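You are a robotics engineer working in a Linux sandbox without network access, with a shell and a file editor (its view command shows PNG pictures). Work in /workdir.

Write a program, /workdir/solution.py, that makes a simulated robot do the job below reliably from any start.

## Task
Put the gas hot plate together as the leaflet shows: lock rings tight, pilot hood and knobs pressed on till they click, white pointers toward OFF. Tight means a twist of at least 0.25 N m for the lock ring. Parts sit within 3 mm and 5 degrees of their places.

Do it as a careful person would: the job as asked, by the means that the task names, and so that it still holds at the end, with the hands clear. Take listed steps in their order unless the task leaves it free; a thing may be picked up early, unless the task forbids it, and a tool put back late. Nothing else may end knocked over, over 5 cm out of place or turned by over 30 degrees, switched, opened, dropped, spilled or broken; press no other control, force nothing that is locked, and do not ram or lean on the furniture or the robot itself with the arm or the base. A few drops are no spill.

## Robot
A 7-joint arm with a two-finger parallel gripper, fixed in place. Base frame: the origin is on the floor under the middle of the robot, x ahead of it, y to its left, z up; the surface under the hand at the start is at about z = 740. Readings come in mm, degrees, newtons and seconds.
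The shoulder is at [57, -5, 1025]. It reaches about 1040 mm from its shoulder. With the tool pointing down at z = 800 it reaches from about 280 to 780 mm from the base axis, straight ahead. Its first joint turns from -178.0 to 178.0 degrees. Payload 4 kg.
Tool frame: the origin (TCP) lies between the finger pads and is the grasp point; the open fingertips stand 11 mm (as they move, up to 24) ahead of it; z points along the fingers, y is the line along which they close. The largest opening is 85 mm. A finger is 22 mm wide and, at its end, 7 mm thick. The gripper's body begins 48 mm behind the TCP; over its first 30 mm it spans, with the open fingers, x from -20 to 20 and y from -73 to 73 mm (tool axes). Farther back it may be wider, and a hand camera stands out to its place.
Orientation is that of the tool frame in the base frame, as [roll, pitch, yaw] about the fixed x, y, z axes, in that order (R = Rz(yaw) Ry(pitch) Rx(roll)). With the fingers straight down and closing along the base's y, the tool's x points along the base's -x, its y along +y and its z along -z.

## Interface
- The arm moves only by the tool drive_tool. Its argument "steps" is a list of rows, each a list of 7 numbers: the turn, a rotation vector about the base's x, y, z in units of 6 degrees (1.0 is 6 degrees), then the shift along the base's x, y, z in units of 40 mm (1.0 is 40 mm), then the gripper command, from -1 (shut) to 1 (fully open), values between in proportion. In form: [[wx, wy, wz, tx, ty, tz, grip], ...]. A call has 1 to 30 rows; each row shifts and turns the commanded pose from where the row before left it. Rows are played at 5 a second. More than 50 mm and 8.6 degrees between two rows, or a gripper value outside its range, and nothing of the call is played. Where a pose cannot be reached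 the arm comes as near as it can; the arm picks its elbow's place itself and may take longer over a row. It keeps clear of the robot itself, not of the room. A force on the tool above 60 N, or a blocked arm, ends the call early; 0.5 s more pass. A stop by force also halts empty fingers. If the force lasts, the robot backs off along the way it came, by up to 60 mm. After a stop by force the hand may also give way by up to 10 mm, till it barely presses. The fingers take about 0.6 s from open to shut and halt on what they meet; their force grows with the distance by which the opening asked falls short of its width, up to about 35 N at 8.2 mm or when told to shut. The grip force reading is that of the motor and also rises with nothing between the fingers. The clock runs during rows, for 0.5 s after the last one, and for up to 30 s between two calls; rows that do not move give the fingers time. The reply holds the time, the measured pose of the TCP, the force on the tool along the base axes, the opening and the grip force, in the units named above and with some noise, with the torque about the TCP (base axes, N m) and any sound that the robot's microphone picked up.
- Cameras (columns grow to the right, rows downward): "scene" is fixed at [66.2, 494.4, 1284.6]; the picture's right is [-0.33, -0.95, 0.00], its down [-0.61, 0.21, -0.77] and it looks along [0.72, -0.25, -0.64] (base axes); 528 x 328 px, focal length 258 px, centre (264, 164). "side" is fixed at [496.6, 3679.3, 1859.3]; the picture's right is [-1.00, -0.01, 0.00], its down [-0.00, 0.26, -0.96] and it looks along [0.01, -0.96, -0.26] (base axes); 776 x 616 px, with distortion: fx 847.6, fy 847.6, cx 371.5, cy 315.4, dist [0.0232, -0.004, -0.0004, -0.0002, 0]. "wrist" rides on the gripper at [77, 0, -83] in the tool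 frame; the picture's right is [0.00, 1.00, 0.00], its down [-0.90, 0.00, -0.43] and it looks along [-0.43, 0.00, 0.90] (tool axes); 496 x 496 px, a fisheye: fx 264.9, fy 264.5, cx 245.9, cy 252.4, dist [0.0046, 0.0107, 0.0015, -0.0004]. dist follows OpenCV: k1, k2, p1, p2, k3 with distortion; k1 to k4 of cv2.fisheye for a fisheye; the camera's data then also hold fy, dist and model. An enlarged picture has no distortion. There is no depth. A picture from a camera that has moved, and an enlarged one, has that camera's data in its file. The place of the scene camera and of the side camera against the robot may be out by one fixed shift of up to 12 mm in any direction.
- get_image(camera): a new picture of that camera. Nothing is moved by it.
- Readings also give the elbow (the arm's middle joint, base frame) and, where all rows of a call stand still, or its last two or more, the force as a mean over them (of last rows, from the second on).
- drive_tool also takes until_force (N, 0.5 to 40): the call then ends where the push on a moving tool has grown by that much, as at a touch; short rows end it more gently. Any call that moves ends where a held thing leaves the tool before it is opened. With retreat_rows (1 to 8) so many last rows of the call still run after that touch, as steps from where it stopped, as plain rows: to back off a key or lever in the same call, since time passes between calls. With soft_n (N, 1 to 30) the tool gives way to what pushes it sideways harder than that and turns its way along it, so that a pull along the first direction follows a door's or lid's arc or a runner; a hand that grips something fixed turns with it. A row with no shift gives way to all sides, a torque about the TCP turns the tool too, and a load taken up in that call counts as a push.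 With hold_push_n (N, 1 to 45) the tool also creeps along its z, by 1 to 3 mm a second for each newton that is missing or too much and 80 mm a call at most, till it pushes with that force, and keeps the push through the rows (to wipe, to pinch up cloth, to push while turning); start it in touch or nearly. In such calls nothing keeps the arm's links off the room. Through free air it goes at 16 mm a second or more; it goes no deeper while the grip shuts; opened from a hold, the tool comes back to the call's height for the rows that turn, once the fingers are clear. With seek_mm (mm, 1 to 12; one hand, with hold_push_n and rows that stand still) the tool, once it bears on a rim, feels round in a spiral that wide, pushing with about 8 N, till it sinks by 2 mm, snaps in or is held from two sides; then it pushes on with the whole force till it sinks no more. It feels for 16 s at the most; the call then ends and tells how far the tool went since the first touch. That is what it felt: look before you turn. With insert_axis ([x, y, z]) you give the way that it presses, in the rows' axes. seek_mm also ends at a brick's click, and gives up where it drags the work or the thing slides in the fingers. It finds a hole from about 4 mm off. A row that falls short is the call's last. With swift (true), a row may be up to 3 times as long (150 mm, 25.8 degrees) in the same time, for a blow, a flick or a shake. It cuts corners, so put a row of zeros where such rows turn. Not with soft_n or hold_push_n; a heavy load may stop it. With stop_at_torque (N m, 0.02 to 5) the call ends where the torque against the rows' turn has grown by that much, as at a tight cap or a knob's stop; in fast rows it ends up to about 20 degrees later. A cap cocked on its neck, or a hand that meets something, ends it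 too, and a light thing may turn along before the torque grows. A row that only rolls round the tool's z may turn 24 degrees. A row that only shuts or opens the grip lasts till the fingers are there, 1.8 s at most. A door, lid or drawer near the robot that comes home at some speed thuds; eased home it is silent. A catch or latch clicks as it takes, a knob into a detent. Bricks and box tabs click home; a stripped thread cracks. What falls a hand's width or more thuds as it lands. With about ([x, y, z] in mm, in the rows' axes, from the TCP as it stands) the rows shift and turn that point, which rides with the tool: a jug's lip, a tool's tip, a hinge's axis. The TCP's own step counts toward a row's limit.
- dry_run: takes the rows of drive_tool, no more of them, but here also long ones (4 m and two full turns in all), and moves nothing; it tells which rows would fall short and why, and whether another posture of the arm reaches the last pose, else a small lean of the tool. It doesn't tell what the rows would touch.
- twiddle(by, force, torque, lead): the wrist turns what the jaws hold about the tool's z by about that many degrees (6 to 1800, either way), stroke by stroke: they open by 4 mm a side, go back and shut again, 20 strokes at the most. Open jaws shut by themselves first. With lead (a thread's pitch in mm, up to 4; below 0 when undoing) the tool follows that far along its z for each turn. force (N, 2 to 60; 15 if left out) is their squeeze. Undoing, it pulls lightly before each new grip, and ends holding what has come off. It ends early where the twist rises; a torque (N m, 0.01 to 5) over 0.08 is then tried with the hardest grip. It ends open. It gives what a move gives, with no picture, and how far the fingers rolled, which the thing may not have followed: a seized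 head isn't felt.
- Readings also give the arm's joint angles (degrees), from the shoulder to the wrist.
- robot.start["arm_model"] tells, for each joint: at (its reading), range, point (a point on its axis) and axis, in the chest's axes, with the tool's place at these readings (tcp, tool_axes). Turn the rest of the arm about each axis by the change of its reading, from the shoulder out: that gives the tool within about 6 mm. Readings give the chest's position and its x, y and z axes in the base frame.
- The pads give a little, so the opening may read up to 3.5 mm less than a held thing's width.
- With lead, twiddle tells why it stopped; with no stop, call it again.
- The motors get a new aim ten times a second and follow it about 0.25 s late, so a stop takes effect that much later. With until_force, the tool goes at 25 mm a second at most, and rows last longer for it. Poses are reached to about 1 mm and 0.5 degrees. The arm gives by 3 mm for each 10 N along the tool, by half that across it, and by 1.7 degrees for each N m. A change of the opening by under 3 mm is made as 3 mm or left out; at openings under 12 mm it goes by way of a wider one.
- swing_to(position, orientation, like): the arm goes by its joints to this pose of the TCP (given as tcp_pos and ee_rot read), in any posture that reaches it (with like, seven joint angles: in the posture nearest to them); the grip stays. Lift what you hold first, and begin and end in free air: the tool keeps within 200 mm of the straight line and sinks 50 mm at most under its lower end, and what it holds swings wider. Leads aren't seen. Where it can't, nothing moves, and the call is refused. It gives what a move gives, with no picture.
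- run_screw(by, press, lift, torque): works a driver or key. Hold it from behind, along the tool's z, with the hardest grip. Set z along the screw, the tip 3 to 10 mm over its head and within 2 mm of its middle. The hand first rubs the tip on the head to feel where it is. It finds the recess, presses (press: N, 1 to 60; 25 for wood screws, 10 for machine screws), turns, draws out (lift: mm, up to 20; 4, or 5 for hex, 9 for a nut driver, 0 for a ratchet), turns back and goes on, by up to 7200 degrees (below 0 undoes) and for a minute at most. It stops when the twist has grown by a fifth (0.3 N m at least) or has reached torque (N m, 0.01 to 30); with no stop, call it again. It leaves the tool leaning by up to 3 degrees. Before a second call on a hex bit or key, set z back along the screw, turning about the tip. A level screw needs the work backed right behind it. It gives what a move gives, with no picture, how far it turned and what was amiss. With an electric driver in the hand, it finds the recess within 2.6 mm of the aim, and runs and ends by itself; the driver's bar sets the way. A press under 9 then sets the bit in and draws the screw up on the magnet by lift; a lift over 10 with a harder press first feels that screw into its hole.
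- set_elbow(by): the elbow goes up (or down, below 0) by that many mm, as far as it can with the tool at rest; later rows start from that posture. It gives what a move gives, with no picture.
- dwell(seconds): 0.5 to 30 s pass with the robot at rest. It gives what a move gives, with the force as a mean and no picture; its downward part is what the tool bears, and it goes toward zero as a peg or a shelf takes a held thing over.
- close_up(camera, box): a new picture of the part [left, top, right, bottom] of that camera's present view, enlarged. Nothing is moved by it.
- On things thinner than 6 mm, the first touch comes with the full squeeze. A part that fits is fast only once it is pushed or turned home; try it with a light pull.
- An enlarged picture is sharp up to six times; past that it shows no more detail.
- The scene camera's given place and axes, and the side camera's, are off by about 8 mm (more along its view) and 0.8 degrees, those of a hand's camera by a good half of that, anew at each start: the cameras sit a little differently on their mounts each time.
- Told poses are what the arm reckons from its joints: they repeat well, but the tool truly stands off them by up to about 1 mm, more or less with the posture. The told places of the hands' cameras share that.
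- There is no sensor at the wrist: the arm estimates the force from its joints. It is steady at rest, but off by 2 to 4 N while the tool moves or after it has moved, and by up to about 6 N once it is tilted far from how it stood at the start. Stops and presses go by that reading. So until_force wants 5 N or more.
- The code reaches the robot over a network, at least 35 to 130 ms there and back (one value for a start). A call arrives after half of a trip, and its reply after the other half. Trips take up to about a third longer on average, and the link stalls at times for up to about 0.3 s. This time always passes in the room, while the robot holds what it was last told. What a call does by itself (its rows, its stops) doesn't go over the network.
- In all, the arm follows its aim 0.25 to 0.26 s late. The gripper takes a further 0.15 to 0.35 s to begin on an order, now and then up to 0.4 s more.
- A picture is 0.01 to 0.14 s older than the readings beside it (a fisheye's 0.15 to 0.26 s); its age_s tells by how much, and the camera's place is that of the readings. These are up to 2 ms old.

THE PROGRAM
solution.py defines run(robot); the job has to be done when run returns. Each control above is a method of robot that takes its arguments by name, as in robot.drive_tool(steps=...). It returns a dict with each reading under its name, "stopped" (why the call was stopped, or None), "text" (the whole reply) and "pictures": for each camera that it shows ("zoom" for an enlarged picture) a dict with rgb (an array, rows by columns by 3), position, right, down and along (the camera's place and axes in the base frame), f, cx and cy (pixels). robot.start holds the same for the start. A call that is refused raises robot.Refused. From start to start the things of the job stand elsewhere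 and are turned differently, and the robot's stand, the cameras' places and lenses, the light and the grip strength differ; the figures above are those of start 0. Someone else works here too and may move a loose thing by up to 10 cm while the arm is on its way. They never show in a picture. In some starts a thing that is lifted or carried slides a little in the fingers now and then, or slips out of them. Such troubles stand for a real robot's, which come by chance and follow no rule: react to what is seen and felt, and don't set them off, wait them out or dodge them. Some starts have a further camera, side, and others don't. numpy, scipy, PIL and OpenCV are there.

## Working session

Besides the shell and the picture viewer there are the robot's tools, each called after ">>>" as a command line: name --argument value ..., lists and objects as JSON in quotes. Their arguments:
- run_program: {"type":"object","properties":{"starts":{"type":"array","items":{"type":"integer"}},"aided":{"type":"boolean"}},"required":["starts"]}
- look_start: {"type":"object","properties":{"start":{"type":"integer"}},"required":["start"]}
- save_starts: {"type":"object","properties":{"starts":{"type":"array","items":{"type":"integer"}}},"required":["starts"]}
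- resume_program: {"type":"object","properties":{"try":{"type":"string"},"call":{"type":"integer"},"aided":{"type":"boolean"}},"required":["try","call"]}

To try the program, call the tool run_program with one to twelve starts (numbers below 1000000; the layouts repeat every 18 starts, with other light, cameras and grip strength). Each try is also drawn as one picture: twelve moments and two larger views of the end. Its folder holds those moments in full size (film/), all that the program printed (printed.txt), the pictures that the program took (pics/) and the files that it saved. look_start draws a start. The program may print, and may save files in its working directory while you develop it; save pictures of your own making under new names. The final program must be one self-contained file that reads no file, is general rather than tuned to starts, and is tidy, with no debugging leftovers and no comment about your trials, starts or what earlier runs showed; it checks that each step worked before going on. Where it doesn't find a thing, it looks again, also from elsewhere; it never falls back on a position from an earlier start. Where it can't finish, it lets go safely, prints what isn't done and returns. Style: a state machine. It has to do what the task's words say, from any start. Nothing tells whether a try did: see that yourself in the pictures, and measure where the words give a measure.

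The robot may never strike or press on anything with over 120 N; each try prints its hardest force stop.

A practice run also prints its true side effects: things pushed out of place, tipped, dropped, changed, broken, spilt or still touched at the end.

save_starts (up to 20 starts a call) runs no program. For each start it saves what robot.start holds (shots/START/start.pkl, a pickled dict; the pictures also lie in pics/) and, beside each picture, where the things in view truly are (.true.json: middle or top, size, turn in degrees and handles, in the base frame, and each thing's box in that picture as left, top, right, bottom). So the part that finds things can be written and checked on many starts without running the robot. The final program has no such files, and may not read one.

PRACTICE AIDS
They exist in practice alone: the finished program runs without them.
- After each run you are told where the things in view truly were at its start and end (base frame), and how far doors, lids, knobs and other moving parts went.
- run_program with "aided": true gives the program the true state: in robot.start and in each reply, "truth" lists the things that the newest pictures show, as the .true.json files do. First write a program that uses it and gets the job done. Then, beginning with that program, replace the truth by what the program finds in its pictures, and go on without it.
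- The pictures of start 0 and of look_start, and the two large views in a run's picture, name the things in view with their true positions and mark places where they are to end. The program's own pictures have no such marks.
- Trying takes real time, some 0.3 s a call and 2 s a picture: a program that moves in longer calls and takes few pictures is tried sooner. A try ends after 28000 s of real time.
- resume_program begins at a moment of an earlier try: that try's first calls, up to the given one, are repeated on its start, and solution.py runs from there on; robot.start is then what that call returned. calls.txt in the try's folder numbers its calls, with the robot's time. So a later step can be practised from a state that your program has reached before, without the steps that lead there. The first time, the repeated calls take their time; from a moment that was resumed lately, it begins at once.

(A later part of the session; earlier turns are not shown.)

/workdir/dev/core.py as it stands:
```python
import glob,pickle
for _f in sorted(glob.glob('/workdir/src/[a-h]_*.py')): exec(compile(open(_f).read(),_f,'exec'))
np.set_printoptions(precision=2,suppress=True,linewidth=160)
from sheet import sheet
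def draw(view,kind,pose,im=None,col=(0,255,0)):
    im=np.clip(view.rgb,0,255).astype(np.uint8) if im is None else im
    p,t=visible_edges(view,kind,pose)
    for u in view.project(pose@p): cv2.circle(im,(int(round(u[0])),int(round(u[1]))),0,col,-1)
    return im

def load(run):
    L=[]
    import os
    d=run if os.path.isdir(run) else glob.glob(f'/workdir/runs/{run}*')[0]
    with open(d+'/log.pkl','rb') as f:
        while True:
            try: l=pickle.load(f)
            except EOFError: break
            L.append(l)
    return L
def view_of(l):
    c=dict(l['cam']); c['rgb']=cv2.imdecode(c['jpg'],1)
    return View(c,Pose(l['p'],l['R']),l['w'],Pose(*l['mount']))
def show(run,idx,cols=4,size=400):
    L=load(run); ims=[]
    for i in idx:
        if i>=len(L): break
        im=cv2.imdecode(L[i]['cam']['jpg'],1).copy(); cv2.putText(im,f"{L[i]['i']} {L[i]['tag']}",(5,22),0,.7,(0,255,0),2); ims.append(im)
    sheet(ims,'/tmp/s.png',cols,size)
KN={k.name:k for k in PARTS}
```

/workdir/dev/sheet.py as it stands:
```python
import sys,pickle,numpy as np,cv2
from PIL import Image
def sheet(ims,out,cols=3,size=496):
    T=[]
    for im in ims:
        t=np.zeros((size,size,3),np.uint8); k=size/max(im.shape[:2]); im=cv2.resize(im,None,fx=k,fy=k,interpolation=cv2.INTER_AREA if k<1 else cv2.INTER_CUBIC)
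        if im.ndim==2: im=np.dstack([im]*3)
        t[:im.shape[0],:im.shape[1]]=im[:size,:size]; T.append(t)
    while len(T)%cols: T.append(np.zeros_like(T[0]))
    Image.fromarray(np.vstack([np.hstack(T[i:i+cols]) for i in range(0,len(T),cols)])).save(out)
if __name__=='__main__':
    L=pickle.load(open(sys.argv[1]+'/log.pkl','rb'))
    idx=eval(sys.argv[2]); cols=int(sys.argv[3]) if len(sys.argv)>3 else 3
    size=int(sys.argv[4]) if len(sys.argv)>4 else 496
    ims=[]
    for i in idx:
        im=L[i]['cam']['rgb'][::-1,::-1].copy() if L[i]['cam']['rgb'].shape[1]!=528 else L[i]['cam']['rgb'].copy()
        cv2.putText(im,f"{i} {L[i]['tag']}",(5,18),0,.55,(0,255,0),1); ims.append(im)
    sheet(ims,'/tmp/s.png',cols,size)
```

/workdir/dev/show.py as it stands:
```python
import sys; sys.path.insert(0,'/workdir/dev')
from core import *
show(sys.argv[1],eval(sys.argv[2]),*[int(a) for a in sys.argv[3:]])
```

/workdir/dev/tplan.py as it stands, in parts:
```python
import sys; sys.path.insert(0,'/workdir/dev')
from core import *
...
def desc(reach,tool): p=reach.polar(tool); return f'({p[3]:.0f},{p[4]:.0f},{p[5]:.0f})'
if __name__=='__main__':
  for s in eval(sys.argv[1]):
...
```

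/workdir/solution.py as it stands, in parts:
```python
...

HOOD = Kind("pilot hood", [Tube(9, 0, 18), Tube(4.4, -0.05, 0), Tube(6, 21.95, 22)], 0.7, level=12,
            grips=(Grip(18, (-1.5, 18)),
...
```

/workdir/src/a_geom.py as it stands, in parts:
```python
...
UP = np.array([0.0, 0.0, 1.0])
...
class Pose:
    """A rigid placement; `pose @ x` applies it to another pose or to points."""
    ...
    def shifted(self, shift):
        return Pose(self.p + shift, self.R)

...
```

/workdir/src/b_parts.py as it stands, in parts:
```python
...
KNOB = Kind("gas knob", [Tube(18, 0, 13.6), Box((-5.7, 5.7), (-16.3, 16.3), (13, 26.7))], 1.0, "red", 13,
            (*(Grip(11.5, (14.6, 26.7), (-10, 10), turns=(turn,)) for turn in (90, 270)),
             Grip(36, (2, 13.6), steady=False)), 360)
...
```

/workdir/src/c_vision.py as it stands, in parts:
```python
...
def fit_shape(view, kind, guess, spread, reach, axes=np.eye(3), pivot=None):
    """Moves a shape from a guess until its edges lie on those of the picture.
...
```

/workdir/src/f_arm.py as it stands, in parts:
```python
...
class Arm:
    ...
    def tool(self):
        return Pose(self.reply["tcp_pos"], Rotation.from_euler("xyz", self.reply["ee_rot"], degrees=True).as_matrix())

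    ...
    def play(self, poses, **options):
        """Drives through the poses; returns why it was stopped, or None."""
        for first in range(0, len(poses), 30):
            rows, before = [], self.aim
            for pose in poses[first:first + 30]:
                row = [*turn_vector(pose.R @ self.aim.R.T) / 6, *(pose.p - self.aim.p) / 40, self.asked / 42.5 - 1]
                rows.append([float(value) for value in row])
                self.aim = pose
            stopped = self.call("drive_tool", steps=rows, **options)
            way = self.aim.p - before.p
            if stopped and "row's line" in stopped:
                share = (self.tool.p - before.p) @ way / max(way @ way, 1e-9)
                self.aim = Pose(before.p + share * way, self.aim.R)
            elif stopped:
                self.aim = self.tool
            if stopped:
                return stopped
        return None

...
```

```bash
cd /workdir && T(){ sed -n "/^#$2 /,/^#$3 /p" runs/$1/trace.txt | sed 's/ T \[[^]]*\]//; s/stopped in row/ROW/; s/: the force on.*asked//; s/drive_tool/dt/; s/{.until_force.: /uf/' | cut -c1-200; }; echo "--27 grate"; grep -A8 "^LOCATE pan grate" runs/013_start27/out.txt | grep plan | head -12; T 013_start27 446 453; T 013_start27 553 558; T 013_start27 616 622; echo "--31"; T 013_start31 409 412; echo "--22 knob"; T 013_start22 479 513 | grep -v dwell | awk 'NR%2==1 || /snap/' | cut -c1-130; echo "--24"; grep -B6 -A1 "fingers met" runs/013_start24/out.txt | cut -c1-150
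```

```text
--27 grate
   plan ASIDE 28.5 w6.5 (-54,-36,-57) (18,-63,16)
   plan  29.8 w6.5 (-50,-33,-56) (-38,-46,-40)
   plan  25.5 w6.5 (-46,-31,-56) (-35,-43,-39)
   plan  25.1 w6.5 (-46,-30,-57) (-35,-43,-39)
   plan  17.6 w6.5 (-37,-26,-55) (-27,-36,-36)
   plan  16.8 w6.5 (-37,-26,-55) (-27,-36,-36)
   plan  13.9 w6.5 (-32,-24,-54) (-23,-33,-35)
   plan  14.1 w6.5 (-33,-23,-56) (-23,-33,-35)
   plan  14.1 w6.5 (-34,-21,-59) (-23,-33,-35)
   plan  13.6 w6.5 (-34,-21,-58) (-23,-33,-35)
   plan  4.9 w6.5 (-11,-17,-32) (-10,-17,-29)
   plan  2.0 w6.5 (4,-9,27) (-2,-10,-10)
#446 dwell   815.1 [818.3, 496.7, 812.4] [-180.0, -64.9, -8.5] F [-1.0, 0.1, 1.8] w 22.7 0.1 q [53.6, 89.5, 40.0, 19.2, 27.2, 47.7, -86.4]
#447 close_up pic 98 pick grate
#448 dt 1  816.7 [818.3, 496.6, 812.3] [179.9, -64.9, -8.4] F [-1.4, -0.3, 2.3] w 8.0 42.6 q [53.6, 89.5, 40.0, 19.2, 27.2, 47.6, -86.4]
#449 dt 6  818.9 [813.8, 490.0, 818.4] [175.3, -63.0, -4.2] F [-1.3, -0.5, -4.2] w 8.0 43.2 stops so far: 1 ROW 6: the arm was blocked q [54.0, 87.2, 38.5, 22.1, 26.6, 47.7, -82.7]
#450 dt 1  820.7 [814.3, 490.0, 818.9] [175.5, -63.1, -4.4] F [-1.3, -0.4, 0.9] w 23.7 0.1 stops so far: 1 q [54.1, 87.2, 38.6, 22.2, 26.7, 47.5, -83.0]
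#451 dt 6  822.5 [813.7, 489.1, 863.0] [175.5, -63.1, -4.4] F [-1.3, -0.5, -0.3] w 23.7 0.1 stops so far: 1 q [54.6, 82.7, 37.8, 25.0, 26.4, 47.7, -80.1]
#452 dt 4  824.4 [812.8, 488.2, 908.2] [175.1, -63.6, -3.9] F [0.3, -0.7, 0.6] w 85.1 0.0 stops so far: 1 q [55.0, 78.7, 37.3, 26.4, 26.4, 48.7, -77.1]
#453 dt 10  827.0 [783.6, 438.9, 907.9] [179.9, -30.6, 31.0] F [-1.0, 0.7, 1.7] w 85.1 0.1 stops so far: 1 q [30.0, 63.8, -4.8, 33.1, 5.5, 52.7, -2.1]
#553 dt 8 uf8.0} 967.7 [786.8, 449.1, 818.9] [-179.8, -40.2, -11.1] F [-1.2, -0.6, 0.3] w 22.4 0.0 stops so far: 6 q [46.4, 77.9, 23.0, 23.5, 12.3, 56.5, -61.9]
#554 dwell   968.8 [786.9, 449.1, 819.2] [-179.8, -40.2, -11.1] F [-1.1, -0.6, 0.5] w 22.4 0.1 stops so far: 6 q [46.4, 77.9, 23.0, 23.5, 12.3, 56.5, -61.9]
#555 close_up pic 122 pick grate
#556 dt 1  970.3 [786.8, 449.1, 819.2] [-179.8, -40.2, -11.0] F [-1.3, -0.5, 0.6] w 8.0 42.7 stops so far: 6 q [46.4, 77.9, 23.0, 23.5, 12.3, 56.5, -61.8]
#557 dt 6  972.1 [783.0, 445.0, 839.2] [178.4, -38.9, -10.0] F [0.5, -1.1, -5.5] w 8.0 43.1 stops so far: 6 q [45.7, 77.1, 22.2, 20.5, 11.8, 61.3, -59.1]
#558 dt 1  973.5 [787.1, 449.6, 864.4] [-180.0, -40.2, -11.0] F [0.4, -0.3, 1.6] w 23.7 0.1 stops so far: 6 q [45.8, 75.7, 22.5, 19.8, 12.0, 61.6, -59.3]
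#616 dt 1  1051.0 [771.4, 442.9, 817.4] [179.9, -40.1, -14.7] F [-0.8, -1.9, 0.6] w 8.0 42.9 stops so far: 7 q [48.7, 77.0, 26.6, 26.7, 10.4, 57.4, -65.8]
#617 dt 6  1052.8 [771.6, 443.8, 865.2] [-179.8, -39.7, -14.9] F [-0.2, -0.9, -3.6] w 8.0 43.1 stops so far: 7 q [47.8, 74.4, 25.8, 23.2, 9.9, 62.7, -63.0]
#618 dwell   1053.8 [771.2, 442.8, 862.1] [-180.0, -39.7, -14.8] F [-1.6, -0.5, -4.5] w 8.0 42.9 stops so far: 7 q [47.9, 74.4, 25.9, 23.6, 9.9, 62.4, -63.1]
#619 close_up pic 135 pick grate
#620 dt 5  1055.8 [763.1, 436.6, 935.6] [-179.5, -40.1, -15.0] F [-0.8, -0.7, -0.1] w 8.0 42.4 stops so far: 7 q [48.2, 68.2, 25.6, 24.5, 10.1, 66.2, -60.2]
#621 dt 1  1057.7 [763.3, 435.5, 928.9] [-179.8, -40.3, -15.0] F [0.3, 0.0, 0.9] w 23.7 0.0 heard: thud stops so far: 7 q [48.4, 68.5, 25.8, 25.4, 10.3, 65.4, -60.7]
#622 dt 6  1059.5 [761.7, 433.3, 972.9] [-179.8, -40.2, -15.0] F [-0.1, -1.3, 1.2] w 23.7 0.1 stops so far: 7 q [47.2, 67.4, 25.3, 19.2, 9.9, 71.8, -58.0]
--31
#409 close_up pic 89 pick grate
#410 dt 1  780.9 [865.0, 150.7, 818.5] [179.8, -20.1, 31.7] F [0.2, 1.5, 0.0] w 8.1 24.9 q [6.3, 75.6, -9.0, 18.8, 0.7, 67.3, 24.4]
#411 dt 6  782.8 [855.1, 149.2, 844.9] [-179.4, -18.9, 31.5] F [0.6, 0.7, -5.3] w 8.1 24.8 q [6.2, 73.6, -9.0, 18.0, 0.5, 71.4, 24.0]
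#412 dt 1  784.0 [860.1, 149.6, 863.7] [180.0, -19.9, 31.6] F [1.9, 0.5, -0.9] w 23.7 0.1 q [6.4, 73.4, -8.9, 15.4, 0.5, 73.1, 23.9]
--22 knob
#479 dt 9 uf8.0} 872.1 [824.1, -112.9, 854.1] [-179.7, -13.7, -4.0] F [-1.1, 0.5, 1.5] w 12.0 29.6 ROW 9 q [-9.4, 67.0, -1.2, 29.4
#481 dt 2  874.1 [824.2, -112.8, 853.9] [-179.9, -13.8, -4.0] F [-3.7, -0.3, 4.8] w 12.0 29.5 q [-9.3, 67.0, -1.2, 29.5, -0.3, 69.
#483 dt 2  876.1 [824.1, -112.8, 853.8] [-179.9, -13.9, -4.0] F [-5.2, -0.1, 8.1] w 12.0 30.4 q [-9.3, 66.9, -1.1, 29.8, -0.2, 69.
#485 dt 2  878.1 [824.1, -112.8, 853.7] [-179.9, -13.9, -4.0] F [-5.9, 0.0, 10.2] w 12.0 29.9 q [-9.3, 66.8, -1.1, 30.0, -0.2, 69.
#487 dt 2  880.2 [824.1, -112.9, 853.6] [-179.9, -14.0, -4.0] F [-7.4, 0.2, 13.3] w 12.0 30.1 q [-9.3, 66.7, -1.2, 30.2, -0.3, 69.
#489 dt 2  882.2 [824.1, -112.9, 853.6] [-179.9, -14.1, -4.0] F [-8.9, 0.5, 16.4] w 12.0 30.2 q [-9.3, 66.7, -1.2, 30.3, -0.3, 69.
#491 dt 1  884.2 [824.8, -112.0, 852.7] [-179.8, -13.7, -4.0] F [0.3, 1.0, 0.2] w 28.1 0.0 q [-9.2, 67.2, -1.1, 29.1, -0.3, 70.1, 
#493 dt 1  887.4 [821.7, -111.9, 898.6] [-179.9, -13.7, -4.0] F [1.2, 2.8, 0.7] w 0.0 24.0 q [-9.2, 65.4, -1.0, 24.8, -0.3, 76.2, 
#495 dt 1  889.6 [823.4, -111.1, 891.9] [-179.8, -16.0, -8.2] F [1.1, 1.1, -0.8] w 0.0 24.2 q [-8.5, 62.4, -0.1, 33.0, -0.2, 68.5,
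#497 dt 1  891.2 [822.4, -112.1, 874.1] [-179.8, -16.0, -8.2] F [1.7, 0.3, -1.2] w 0.0 24.4 q [-8.6, 62.8, -0.1, 35.4, -0.2, 65.7,
#499 dt 1  893.2 [822.9, -111.3, 874.1] [-179.8, -16.0, -8.2] F [1.7, 1.1, -1.7] w 0.0 24.0 q [-8.5, 62.9, -0.1, 35.3, -0.2, 65.8,
#501 dt 2  896.9 [823.3, -111.6, 866.5] [179.9, -16.2, -8.2] F [0.6, 2.0, 2.0] w 0.0 19.9 q [-8.4, 63.1, 0.0, 36.4, 0.0, 64.3, 0.2
#503 dt 2  898.9 [823.4, -111.5, 866.4] [-180.0, -16.3, -8.2] F [0.3, 2.0, 3.6] w 0.0 19.4 q [-8.4, 63.0, 0.0, 36.6, 0.0, 64.1, 0.
#505 dt 2  900.9 [823.5, -111.5, 866.3] [-180.0, -16.4, -8.2] F [-0.6, 2.6, 7.0] w 0.0 19.7 q [-8.4, 63.0, 0.0, 36.8, -0.1, 63.9, 
#507 dt 2  903.0 [823.3, -111.4, 866.2] [-180.0, -16.5, -8.2] F [-0.3, 2.9, 8.9] w 0.0 19.6 q [-8.4, 62.8, 0.0, 37.3, -0.1, 63.4, 
#509 dt 2  905.0 [823.2, -111.4, 866.1] [-180.0, -16.6, -8.2] F [-1.2, 3.0, 10.9] w 0.0 19.6 q [-8.4, 62.7, 0.0, 37.5, -0.1, 63.2,
#511 dt 2  907.0 [823.2, -111.3, 866.0] [-180.0, -16.7, -8.2] F [-3.0, 3.3, 14.0] w 0.0 20.4 q [-8.4, 62.7, 0.0, 37.6, -0.1, 63.1,
#512 dt 2  908.0 [823.1, -110.9, 865.2] [-180.0, -16.7, -8.2] F [-4.6, 3.4, 15.9] w 0.0 20.5 heard: snap q [-8.4, 62.7, 0.0, 37.7,
#513 dt 1  908.8 [823.3, -111.0, 865.2] [-180.0, -16.2, -8.2] F [1.9, 3.0, 1.0] w 0.0 20.1 q [-8.4, 63.1, 0.0, 36.6, -0.1, 64.1, 0
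--24
LOCATE pan grate #414 t=782.7
   pic 89 examine s0.75 n762 d [-0.83  0.46] yaw 1.1 err [-1.  -0.2 -0.5] true yaw -89.0 tilt 0 foot 740.0
   plan  2.9 w6.5 (8,-13,33) (-0,-15,-1)
PICK pan grate #419 t=787.5
   pic 90 grate s0.68 n672 d [ 0.46 -0.28 -0.17] turn [ 0. -0.  0.] tilt 0.0 err [-0.6 -0.4 -0.6] true yaw -89.0 tilt 0 foot 740.0
   feel True left [ 0.39 -0.42  8.  ] F [-1.4, 2.4, 1.7] 
   TROUBLE the fingers met something | #426 drive_tool 8 {'until_force': 8.0} 798.3 [726.1, -366.6, 826.0] [179.9, -14.7, 1.1] F [-1.4, 2.4, 1.7] T [-
RECOVER pan grate #426 t=798.3
```

```bash
cd /workdir && cat > dev/hoods.py <<'E'
import sys; sys.path.insert(0,'/workdir/dev')
from core import *
def hoodpics(pat='01[2-9]*'):
    out=[]
    for d in sorted(glob.glob('/workdir/runs/'+pat)):
        n=0
        for l in load(d):
            if l['tag'] in('locate hood','pick hood') and l['cam'].get('model')!='fisheye' and l['st']['hold'] is None:
                t=[t for t in l['truth'] or [] if t['name']=='pilot hood']
                if t and (t[0]['tilt']>45 or (n:=n+1)<2): out.append((d.split('_')[-1][5:],l,t[0]))
    return out
if __name__=='__main__':
    ims=[]
    for s,l,t in hoodpics():
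        if l['tag']=='locate hood':
            im=cv2.imdecode(l['cam']['jpg'],1).copy(); cv2.putText(im,f"{s}:{l['i']}",(5,40),0,1.4,(0,255,0),3); ims.append(im)
    sheet(ims,'/tmp/s.png',6,250)
E
python3 dev/hoods.py; cat > /tmp/exp.py <<'E'
def run(robot):
    f=open('out.txt','w')
    def P(r): print(r['clock'],r['tcp_pos'],r['ee_rot'],r['ft_force'],r['ft_torque'],r['joint angles'],r['stopped'],file=f,flush=True)
    P(robot.start)
    for k in range(6): P(robot.drive_tool(steps=[[0,0,0,0,0,2/40,-1]]*3))
    for k in range(4): P(robot.dwell(seconds=.5))
    for k in range(4): P(robot.drive_tool(steps=[[0,0,0,-2.6/40,-1.5/40,2/40,-1]]*6))
    for k in range(3): P(robot.dwell(seconds=.5))
    robot.get_image(camera='wrist')
E
cp /tmp/exp.py solution.py; sed -n 446,450p runs/013_start27/calls.txt | cut -c1-100
```

```text
446 815.1 s dwell
447 815.2 s close_up
448 816.7 s drive_tool
449 818.9 s drive_tool
450 820.7 s drive_tool
```

View /tmp/s.png

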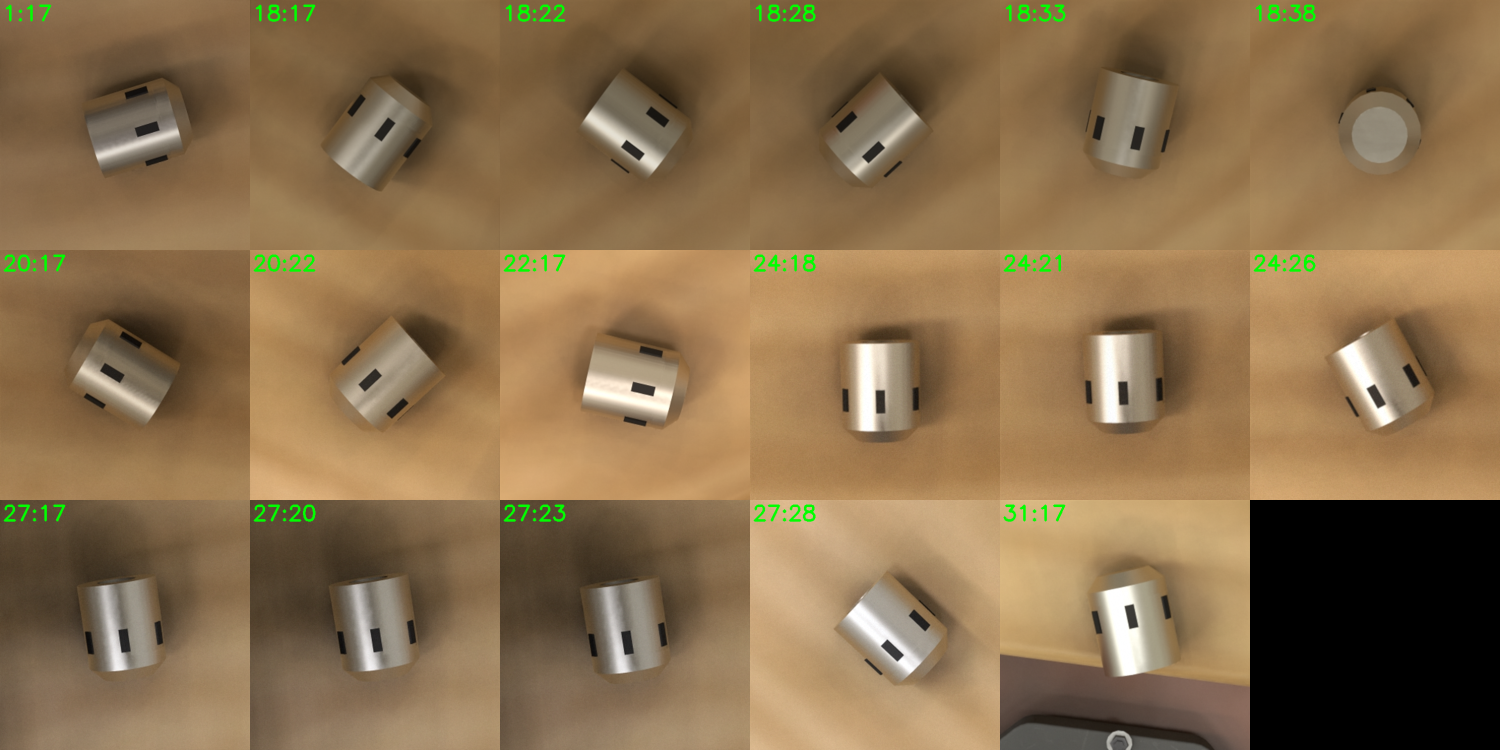

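>>> resume_program --try "013_start27" --call 448 --aided true

```text
start 27: the program ran to its end; ended at 839 s after 18 calls; force stops 0; side effects: hp grate is still touched; picture: runs/014_start27/film.png
truly, at the start (base frame, mm): gas hot plate middle [715.0, 115.0, 786.0], turned -96.0 degrees; drip bowl middle [652.0, 457.0, 748.0], turned -84.0 degrees; large burner head middle [490.0, -323.0, 752.0], turned 132.0 degrees; large burner cap middle [505.0, 158.0, 747.0], turned 41.0 degrees; pan grate middle [863.0, 490.0, 771.0], turned 82.0 degrees; drip bowl middle [539.0, -156.0, 748.0], turned -89.0 degrees; small burner head middle [500.0, 282.0, 752.0], turned -146.0 degrees; small burner cap middle [509.0, 28.0, 747.0], turned 95.0 degrees; pan grate middle [794.0, -265.0, 771.0], turned -176.0 degrees; lock ring middle [542.0, 510.0, 746.0], turned 81.0 degrees; gas knob middle [553.0, 609.0, 753.0], turned -5.0 degrees; lock ring middle [671.0, -397.0, 746.0], turned -170.0 degrees; gas knob middle [632.0, -311.0, 753.0], turned -104.0 degrees; pilot hood middle [713.0, -111.0, 749.0], turned -2.0 degrees
truly, at the end (base frame, mm): gas hot plate middle [715.0, 115.0, 786.0], turned -96.0 degrees; drip bowl middle [744.0, 204.0, 818.0], turned -138.0 degrees; large burner head middle [744.0, 204.0, 832.0], turned -168.0 degrees; large burner cap middle [744.0, 204.0, 844.0], turned 48.0 degrees; pan grate middle [788.0, 449.0, 815.0], turned 82.0 degrees; drip bowl middle [723.0, 21.0, 818.0], turned -67.0 degrees; small burner head middle [723.0, 21.0, 832.0], turned -167.0 degrees; small burner cap middle [724.0, 21.0, 844.0], turned 103.0 degrees; pan grate middle [794.0, -265.0, 771.0], turned -176.0 degrees;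 lock ring middle [743.0, 204.0, 819.0], turned 48.0 degrees; gas knob middle [553.0, 609.0, 753.0], turned -5.0 degrees; lock ring middle [723.0, 22.0, 819.0], turned -166.0 degrees; gas knob middle [632.0, -311.0, 753.0], turned -104.0 degrees; pilot hood middle [733.0, 113.0, 825.0], turned -151.0 degrees
```

```bash
cd /workdir && cat runs/014_start27/out.txt | cut -c1-170; sed -n '/^#449 /p' runs/013_start27/trace.txt | cut -c1-140; sed -n '/^#94 /,/^#101 /p;/^#132 /,/^#146 /p' runs/013_start18/trace.txt | sed 's/ T \[[^]]*\]//; s/stopped in row/ROW/; s/ q \[.*//; s/drive_tool/dt/; s/{.until_force.: /uf/' | cut -c1-150; python3 dev/show.py 013_start18 "[34,35,36]" 3 330
```

```text
816.7 [818.2, 496.8, 812.3] [179.9, -64.9, -8.4] [-1.4, -0.3, 2.3] [-0.15, 0.16, -0.09] [53.6, 89.5, 40.0, 19.2, 27.2, 47.6, -86.4] None
817.8 [817.6, 495.9, 813.2] [179.7, -64.4, -8.2] [-1.9, -0.5, -3.3] [-0.05, 0.12, 0.01] [53.6, 89.1, 39.6, 19.5, 26.9, 47.7, -85.7] None
819.0 [817.8, 494.6, 813.6] [178.9, -64.4, -7.4] [-1.9, -0.9, -3.9] [-0.08, 0.23, -0.09] [53.7, 88.9, 39.6, 20.1, 27.0, 47.5, -85.4] None
820.2 [816.6, 493.6, 814.3] [178.2, -64.2, -6.9] [-0.5, 0.0, -4.0] [-0.17, 0.18, -0.26] [53.9, 88.5, 39.5, 20.8, 27.0, 47.3, -85.3] None
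821.4 [816.2, 493.3, 816.0] [177.3, -64.0, -6.0] [-1.3, 0.0, -4.2] [-0.2, 0.34, -0.2] [53.9, 88.3, 39.3, 20.8, 26.9, 47.6, -84.5] None
822.5 [815.4, 492.0, 816.5] [176.9, -63.8, -5.6] [-1.6, -0.4, -5.2] [-0.08, 0.06, -0.15] [54.0, 87.9, 39.2, 21.5, 26.9, 47.4, -84.2] None
824.2 [815.0, 491.6, 817.3] [176.7, -63.4, -5.5] [-0.9, -0.5, -3.2] [0.01, 0.11, -0.1] [54.0, 87.6, 38.8, 21.6, 26.7, 47.5, -83.7] stopped in row 3: the arm was blocked; 
825.3 [814.9, 491.8, 816.6] [176.7, -63.7, -5.5] [-0.3, -1.3, -2.7] [0.02, 0.07, -0.1] [54.1, 87.8, 39.1, 21.7, 26.9, 47.4, -84.2] None
826.3 [814.9, 491.7, 816.2] [176.8, -63.7, -5.6] [-1.8, -0.6, -2.1] [-0.03, 0.01, -0.15] [54.2, 87.8, 39.2, 22.0, 26.9, 47.2, -84.4] None
827.4 [814.8, 491.7, 816.3] [176.6, -63.6, -5.4] [-0.4, 0.2, -3.3] [-0.06, 0.04, -0.29] [54.1, 87.8, 39.0, 21.8, 26.9, 47.4, -84.1] None
828.5 [814.8, 491.7, 816.1] [176.7, -63.6, -5.5] [-1.8, -1.3, -1.6] [0.1, 0.07, -0.05] [54.1, 87.8, 39.1, 21.8, 26.9, 47.3, -84.2] None
830.4 [799.0, 482.0, 830.1] [176.7, -63.8, -5.3] [-2.5, -0.8, -2.1] [0.1, 0.11, -0.13] [58.4, 82.8, 40.9, 35.0, 28.3, 41.0, -87.8] None
832.1 [782.8, 473.5, 840.9] [176.3, -63.5, -4.9] [-1.2, -1.4, -5.9] [0.0, -0.06, -0.08] [61.4, 79.3, 42.1, 43.5, 29.2, 37.4, -89.6] None
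833.9 [767.5, 464.3, 852.9] [176.3, -63.5, -5.0] [-0.5, 0.5, -4.7] [-0.17, 0.18, -0.25] [64.2, 76.4, 43.6, 50.6, 30.0, 34.5, -91.4] None
835.7 [751.8, 455.2, 864.6] [176.2, -63.6, -4.9] [0.2, -0.5, -4.9] [-0.12, 0.4, -0.14] [67.0, 73.8, 45.1, 57.0, 30.7, 31.8, -92.9] None
836.7 [752.0, 455.0, 864.2] [176.3, -63.5, -5.0] [0.2, -0.5, -5.0] [-0.11, 0.39, -0.14] [66.9, 73.8, 45.1, 57.0, 30.7, 31.8, -92.9] None
837.8 [752.1, 455.0, 864.3] [176.3, -63.5, -5.0] [0.1, -0.6, -5.1] [-0.12, 0.37, -0.13] [66.9, 73.8, 45.1, 57.0, 30.7, 31.8, -92.9] None
838.9 [752.1, 455.0, 864.3] [176.3, -63.5, -5.0] [0.2, -0.5, -5.0] [-0.11, 0.39, -0.14] [66.9, 73.8, 45.1, 57.0, 30.7, 31.8, -92.9] None
#449 drive_tool 6  818.9 [813.8, 490.0, 818.4] [175.3, -63.0, -4.2] F [-1.3, -0.5, -4.2] T [-0.05, 0.21, -0.09] w 8.0 43.2 stops so far: 1 s
#94 dt 1  151.8 [638.1, -436.9, 767.4] [-179.9, 34.8, -163.4] F [-1.2, 0.6, 1.0] w 17.6 39.0
#95 dt 6  153.6 [637.9, -437.1, 812.8] [-179.8, 34.8, -163.3] F [-0.7, 0.9, -0.6] w 17.6 39.4
#96 dwell   154.7 [637.6, -436.6, 812.2] [-179.9, 34.8, -163.4] F [-0.6, 1.0, -0.6] w 17.6 38.8
#97 close_up pic 25 pick hood
#98 dt 5  156.4 [638.3, -436.9, 874.8] [-179.9, 34.8, -163.3] F [-0.4, 0.7, -0.7] w 17.6 38.2
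#99 dt 26  157.9 [677.5, -356.2, 874.8] [-160.0, 27.3, -130.7] F [-0.5, 0.4, -0.9] w 0.0 31.6 ROW 6: the held thing left the tool
#100 dt 1  158.9 [677.4, -356.2, 874.8] [-160.0, 27.3, -130.7] F [-0.8, 0.9, -0.6] w 15.8 0.1
#101 dt 6  160.7 [677.4, -355.7, 920.2] [-160.0, 27.3, -130.7] F [-1.5, 0.1, 0.0] w 15.8 0.0
#132 dwell   203.7 [570.7, -399.9, 866.8] [-180.0, -10.1, -37.8] F [0.1, 0.0, 1.3] w 85.3 0.0
#133 get_image pic 32 locate hood
#134 close_up pic 33 locate hood
#135 dt 8  207.7 [594.8, -411.1, 867.1] [179.9, -49.9, -49.9] F [-0.7, 0.2, 0.6] w 85.3 0.1
#136 dt 4  209.1 [595.2, -410.7, 825.9] [179.8, -49.9, -49.8] F [-0.7, 1.6, 0.8] w 85.3 0.0
#137 dwell   210.2 [595.3, -410.6, 825.8] [179.8, -49.9, -49.8] F [-0.6, 1.8, 0.8] w 85.3 0.0
#138 close_up pic 34 pick hood
#139 dt 1  211.6 [595.3, -410.6, 825.9] [179.8, -49.9, -49.8] F [-0.6, 1.6, 0.8] w 33.5 0.0
#140 dt 4  213.0 [596.3, -410.1, 795.8] [179.9, -49.9, -50.9] F [-1.4, 1.2, 2.1] w 33.5 0.0
#141 dt 8 uf8.0} 215.1 [595.6, -409.6, 765.2] [179.9, -49.9, -50.8] F [0.0, 1.6, 0.5] w 33.5 0.0
#142 dwell   216.2 [595.7, -409.6, 765.6] [179.9, -49.9, -50.9] F [0.0, 1.5, 0.7] w 33.5 0.0
#143 close_up pic 35 pick hood
#144 dt 1  217.5 [595.7, -409.6, 765.6] [179.9, -49.9, -50.9] F [-0.1, 1.4, 1.8] w 17.3 39.0
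#145 dt 6  219.2 [596.0, -410.3, 810.7] [179.9, -49.9, -50.9] F [-0.1, 1.8, 1.9] w 15.1 1.6
#146 dwell   220.3 [595.9, -410.3, 810.4] [179.9, -49.9, -50.9] F [0.0, 1.9, 1.3] w 0.0 32.1
```

View /tmp/s.png

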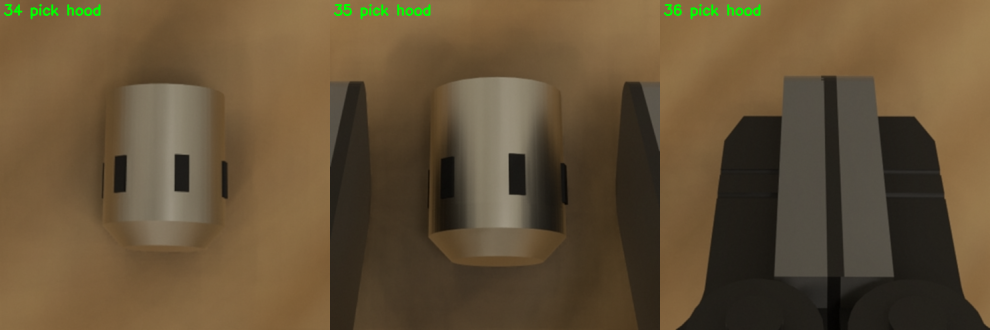

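```bash
cd /workdir && grep -A12 "SEAT gas knob #57" runs/013_start22/out.txt | cut -c1-150 | head -8; cat > /tmp/t.py <<'E'
import sys; sys.path.insert(0,'/workdir/dev')
from core import *
L=load('013_start22'); ims=[]
for i in (121,122):
    l=L[i]; v=view_of(l); h=Pose(*l['st']['hold']); t=[t for t in l['truth'] if t['name']=='gas knob']; t=min(t,key=lambda t:np.linalg.norm(v.tool.p-t['centre'])); print(t['centre'],t['foot_top_z'],(v.tool@h)@KNOB.middle)
    for dz in (0,3,6):
        f=fit_shape(v,KNOB,(v.tool@h).shifted(-dz*UP),[3,.7,2,1,4,3],3,v.tool.R,v.tool@(18*UP)); print(dz,round(f.support,2),f.count,f.pose@KNOB.middle-t['centre'],f.pose.tilt)
        if dz!=3: ims.append(draw(v,KNOB,f.pose))
sheet(ims,'/tmp/s.png',4,380)
for r in ('013_start22','013_start24','012_start1'):
    last=None
    for l in load(r):
        if l['st']:
            now=sorted((n.split()[-1][:4],round(s,2)) for n,p,R,s in l['st']['loose'] if n in('pan grate','pilot hood','drip bowl'))
            if now!=last and l['i']<60 and [n for n,_ in now]!=[n for n,_ in last or []]: print(r[-2:],l['i'],l['tag'],now)
            last=now
E
python3 /tmp/t.py
```

```text
[520.0, 418.0, 799.0] [785.0, 812.0] [519.72 418.73 797.35]
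0 0.89 125 [-0.28  0.37 -0.61] 0.7463854646050794
3 0.81 118 [-1.03  0.41 -3.82] 0.3782065712103186
6 0.34 147 [ 0.96  0.56 -7.91] 1.173813963147561
[827.0, 84.0, 857.0] [843.0, 871.0] [827.16  84.48 861.86]
0 0.71 136 [1.08 0.6  4.66] 2.099892055104453
3 0.88 132 [0.7  0.44 1.73] 0.46293589164801585
6 0.84 128 [ 0.21  0.44 -0.71] 0.6728281247721747
22 7 survey hood [('bowl', 0.85), ('grat', 0.75)]
22 8 survey hood [('bowl', 0.83), ('grat', 0.76), ('hood', 0.84)]
22 10 survey hood [('bowl', 0.63), ('bowl', 0.84), ('grat', 0.7), ('grat', 0.76), ('hood', 0.84)]
22 20 pick hood [('bowl', 0.76), ('bowl', 0.84), ('grat', 0.7), ('grat', 0.71)]
22 27 pick bowl [('bowl', 0.84), ('grat', 0.7), ('grat', 0.71)]
22 39 pick bowl [('grat', 0.7), ('grat', 0.71)]
22 43 locate ring [('grat', 0.7)]
24 8 survey hood [('bowl', 0.87), ('grat', 0.62)]
24 10 survey hood [('bowl', 0.86), ('grat', 0.74), ('hood', 0.56), ('hood', 0.93)]
24 11 survey hood [('bowl', 0.7), ('bowl', 0.86), ('grat', 0.74), ('hood', 0.56), ('hood', 0.93)]
24 13 survey hood [('bowl', 0.82), ('bowl', 0.86), ('grat', 0.57), ('grat', 0.74), ('hood', 0.56), ('hood', 0.93)]
24 15 survey hood [('bowl', 0.82), ('bowl', 0.86), ('hood', 0.56), ('hood', 0.9), ('hood', 0.93)]
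24 16 survey hood [('bowl', 0.82), ('bowl', 0.86), ('grat', 0.59), ('hood', 0.56), ('hood', 0.9), ('hood', 0.93)]
24 24 pick hood [('bowl', 0.82), ('bowl', 0.86), ('grat', 0.64), ('hood', 0.56), ('hood', 0.9)]
24 25 locate hood [('bowl', 0.82), ('bowl', 0.86), ('grat', 0.64), ('hood', 0.56), ('hood', 0.9), ('hood', 0.9)]
24 29 pick hood [('bowl', 0.82), ('bowl', 0.86), ('grat', 0.64), ('hood', 0.56), ('hood', 0.9)]
24 36 pick bowl [('bowl', 0.86), ('grat', 0.64), ('hood', 0.56), ('hood', 0.9)]
24 43 pick bowl [('grat', 0.64), ('hood', 0.56), ('hood', 0.9)]
t1 7 survey hood [('bowl', 0.81), ('grat', 0.79)]
t1 8 survey hood [('bowl', 0.74), ('grat', 0.81), ('hood', 0.86)]
t1 9 survey hood [('bowl', 0.74), ('grat', 0.58), ('grat', 0.81), ('hood', 0.86)]
t1 20 pick hood [('bowl', 0.87), ('grat', 0.75), ('grat', 0.78)]
t1 27 pick bowl [('grat', 0.75), ('grat', 0.78)]
t1 45 locate bowl [('bowl', 0.85), ('grat', 0.73), ('grat', 0.78)]
t1 53 pick bowl [('grat', 0.73), ('grat', 0.78)]
```

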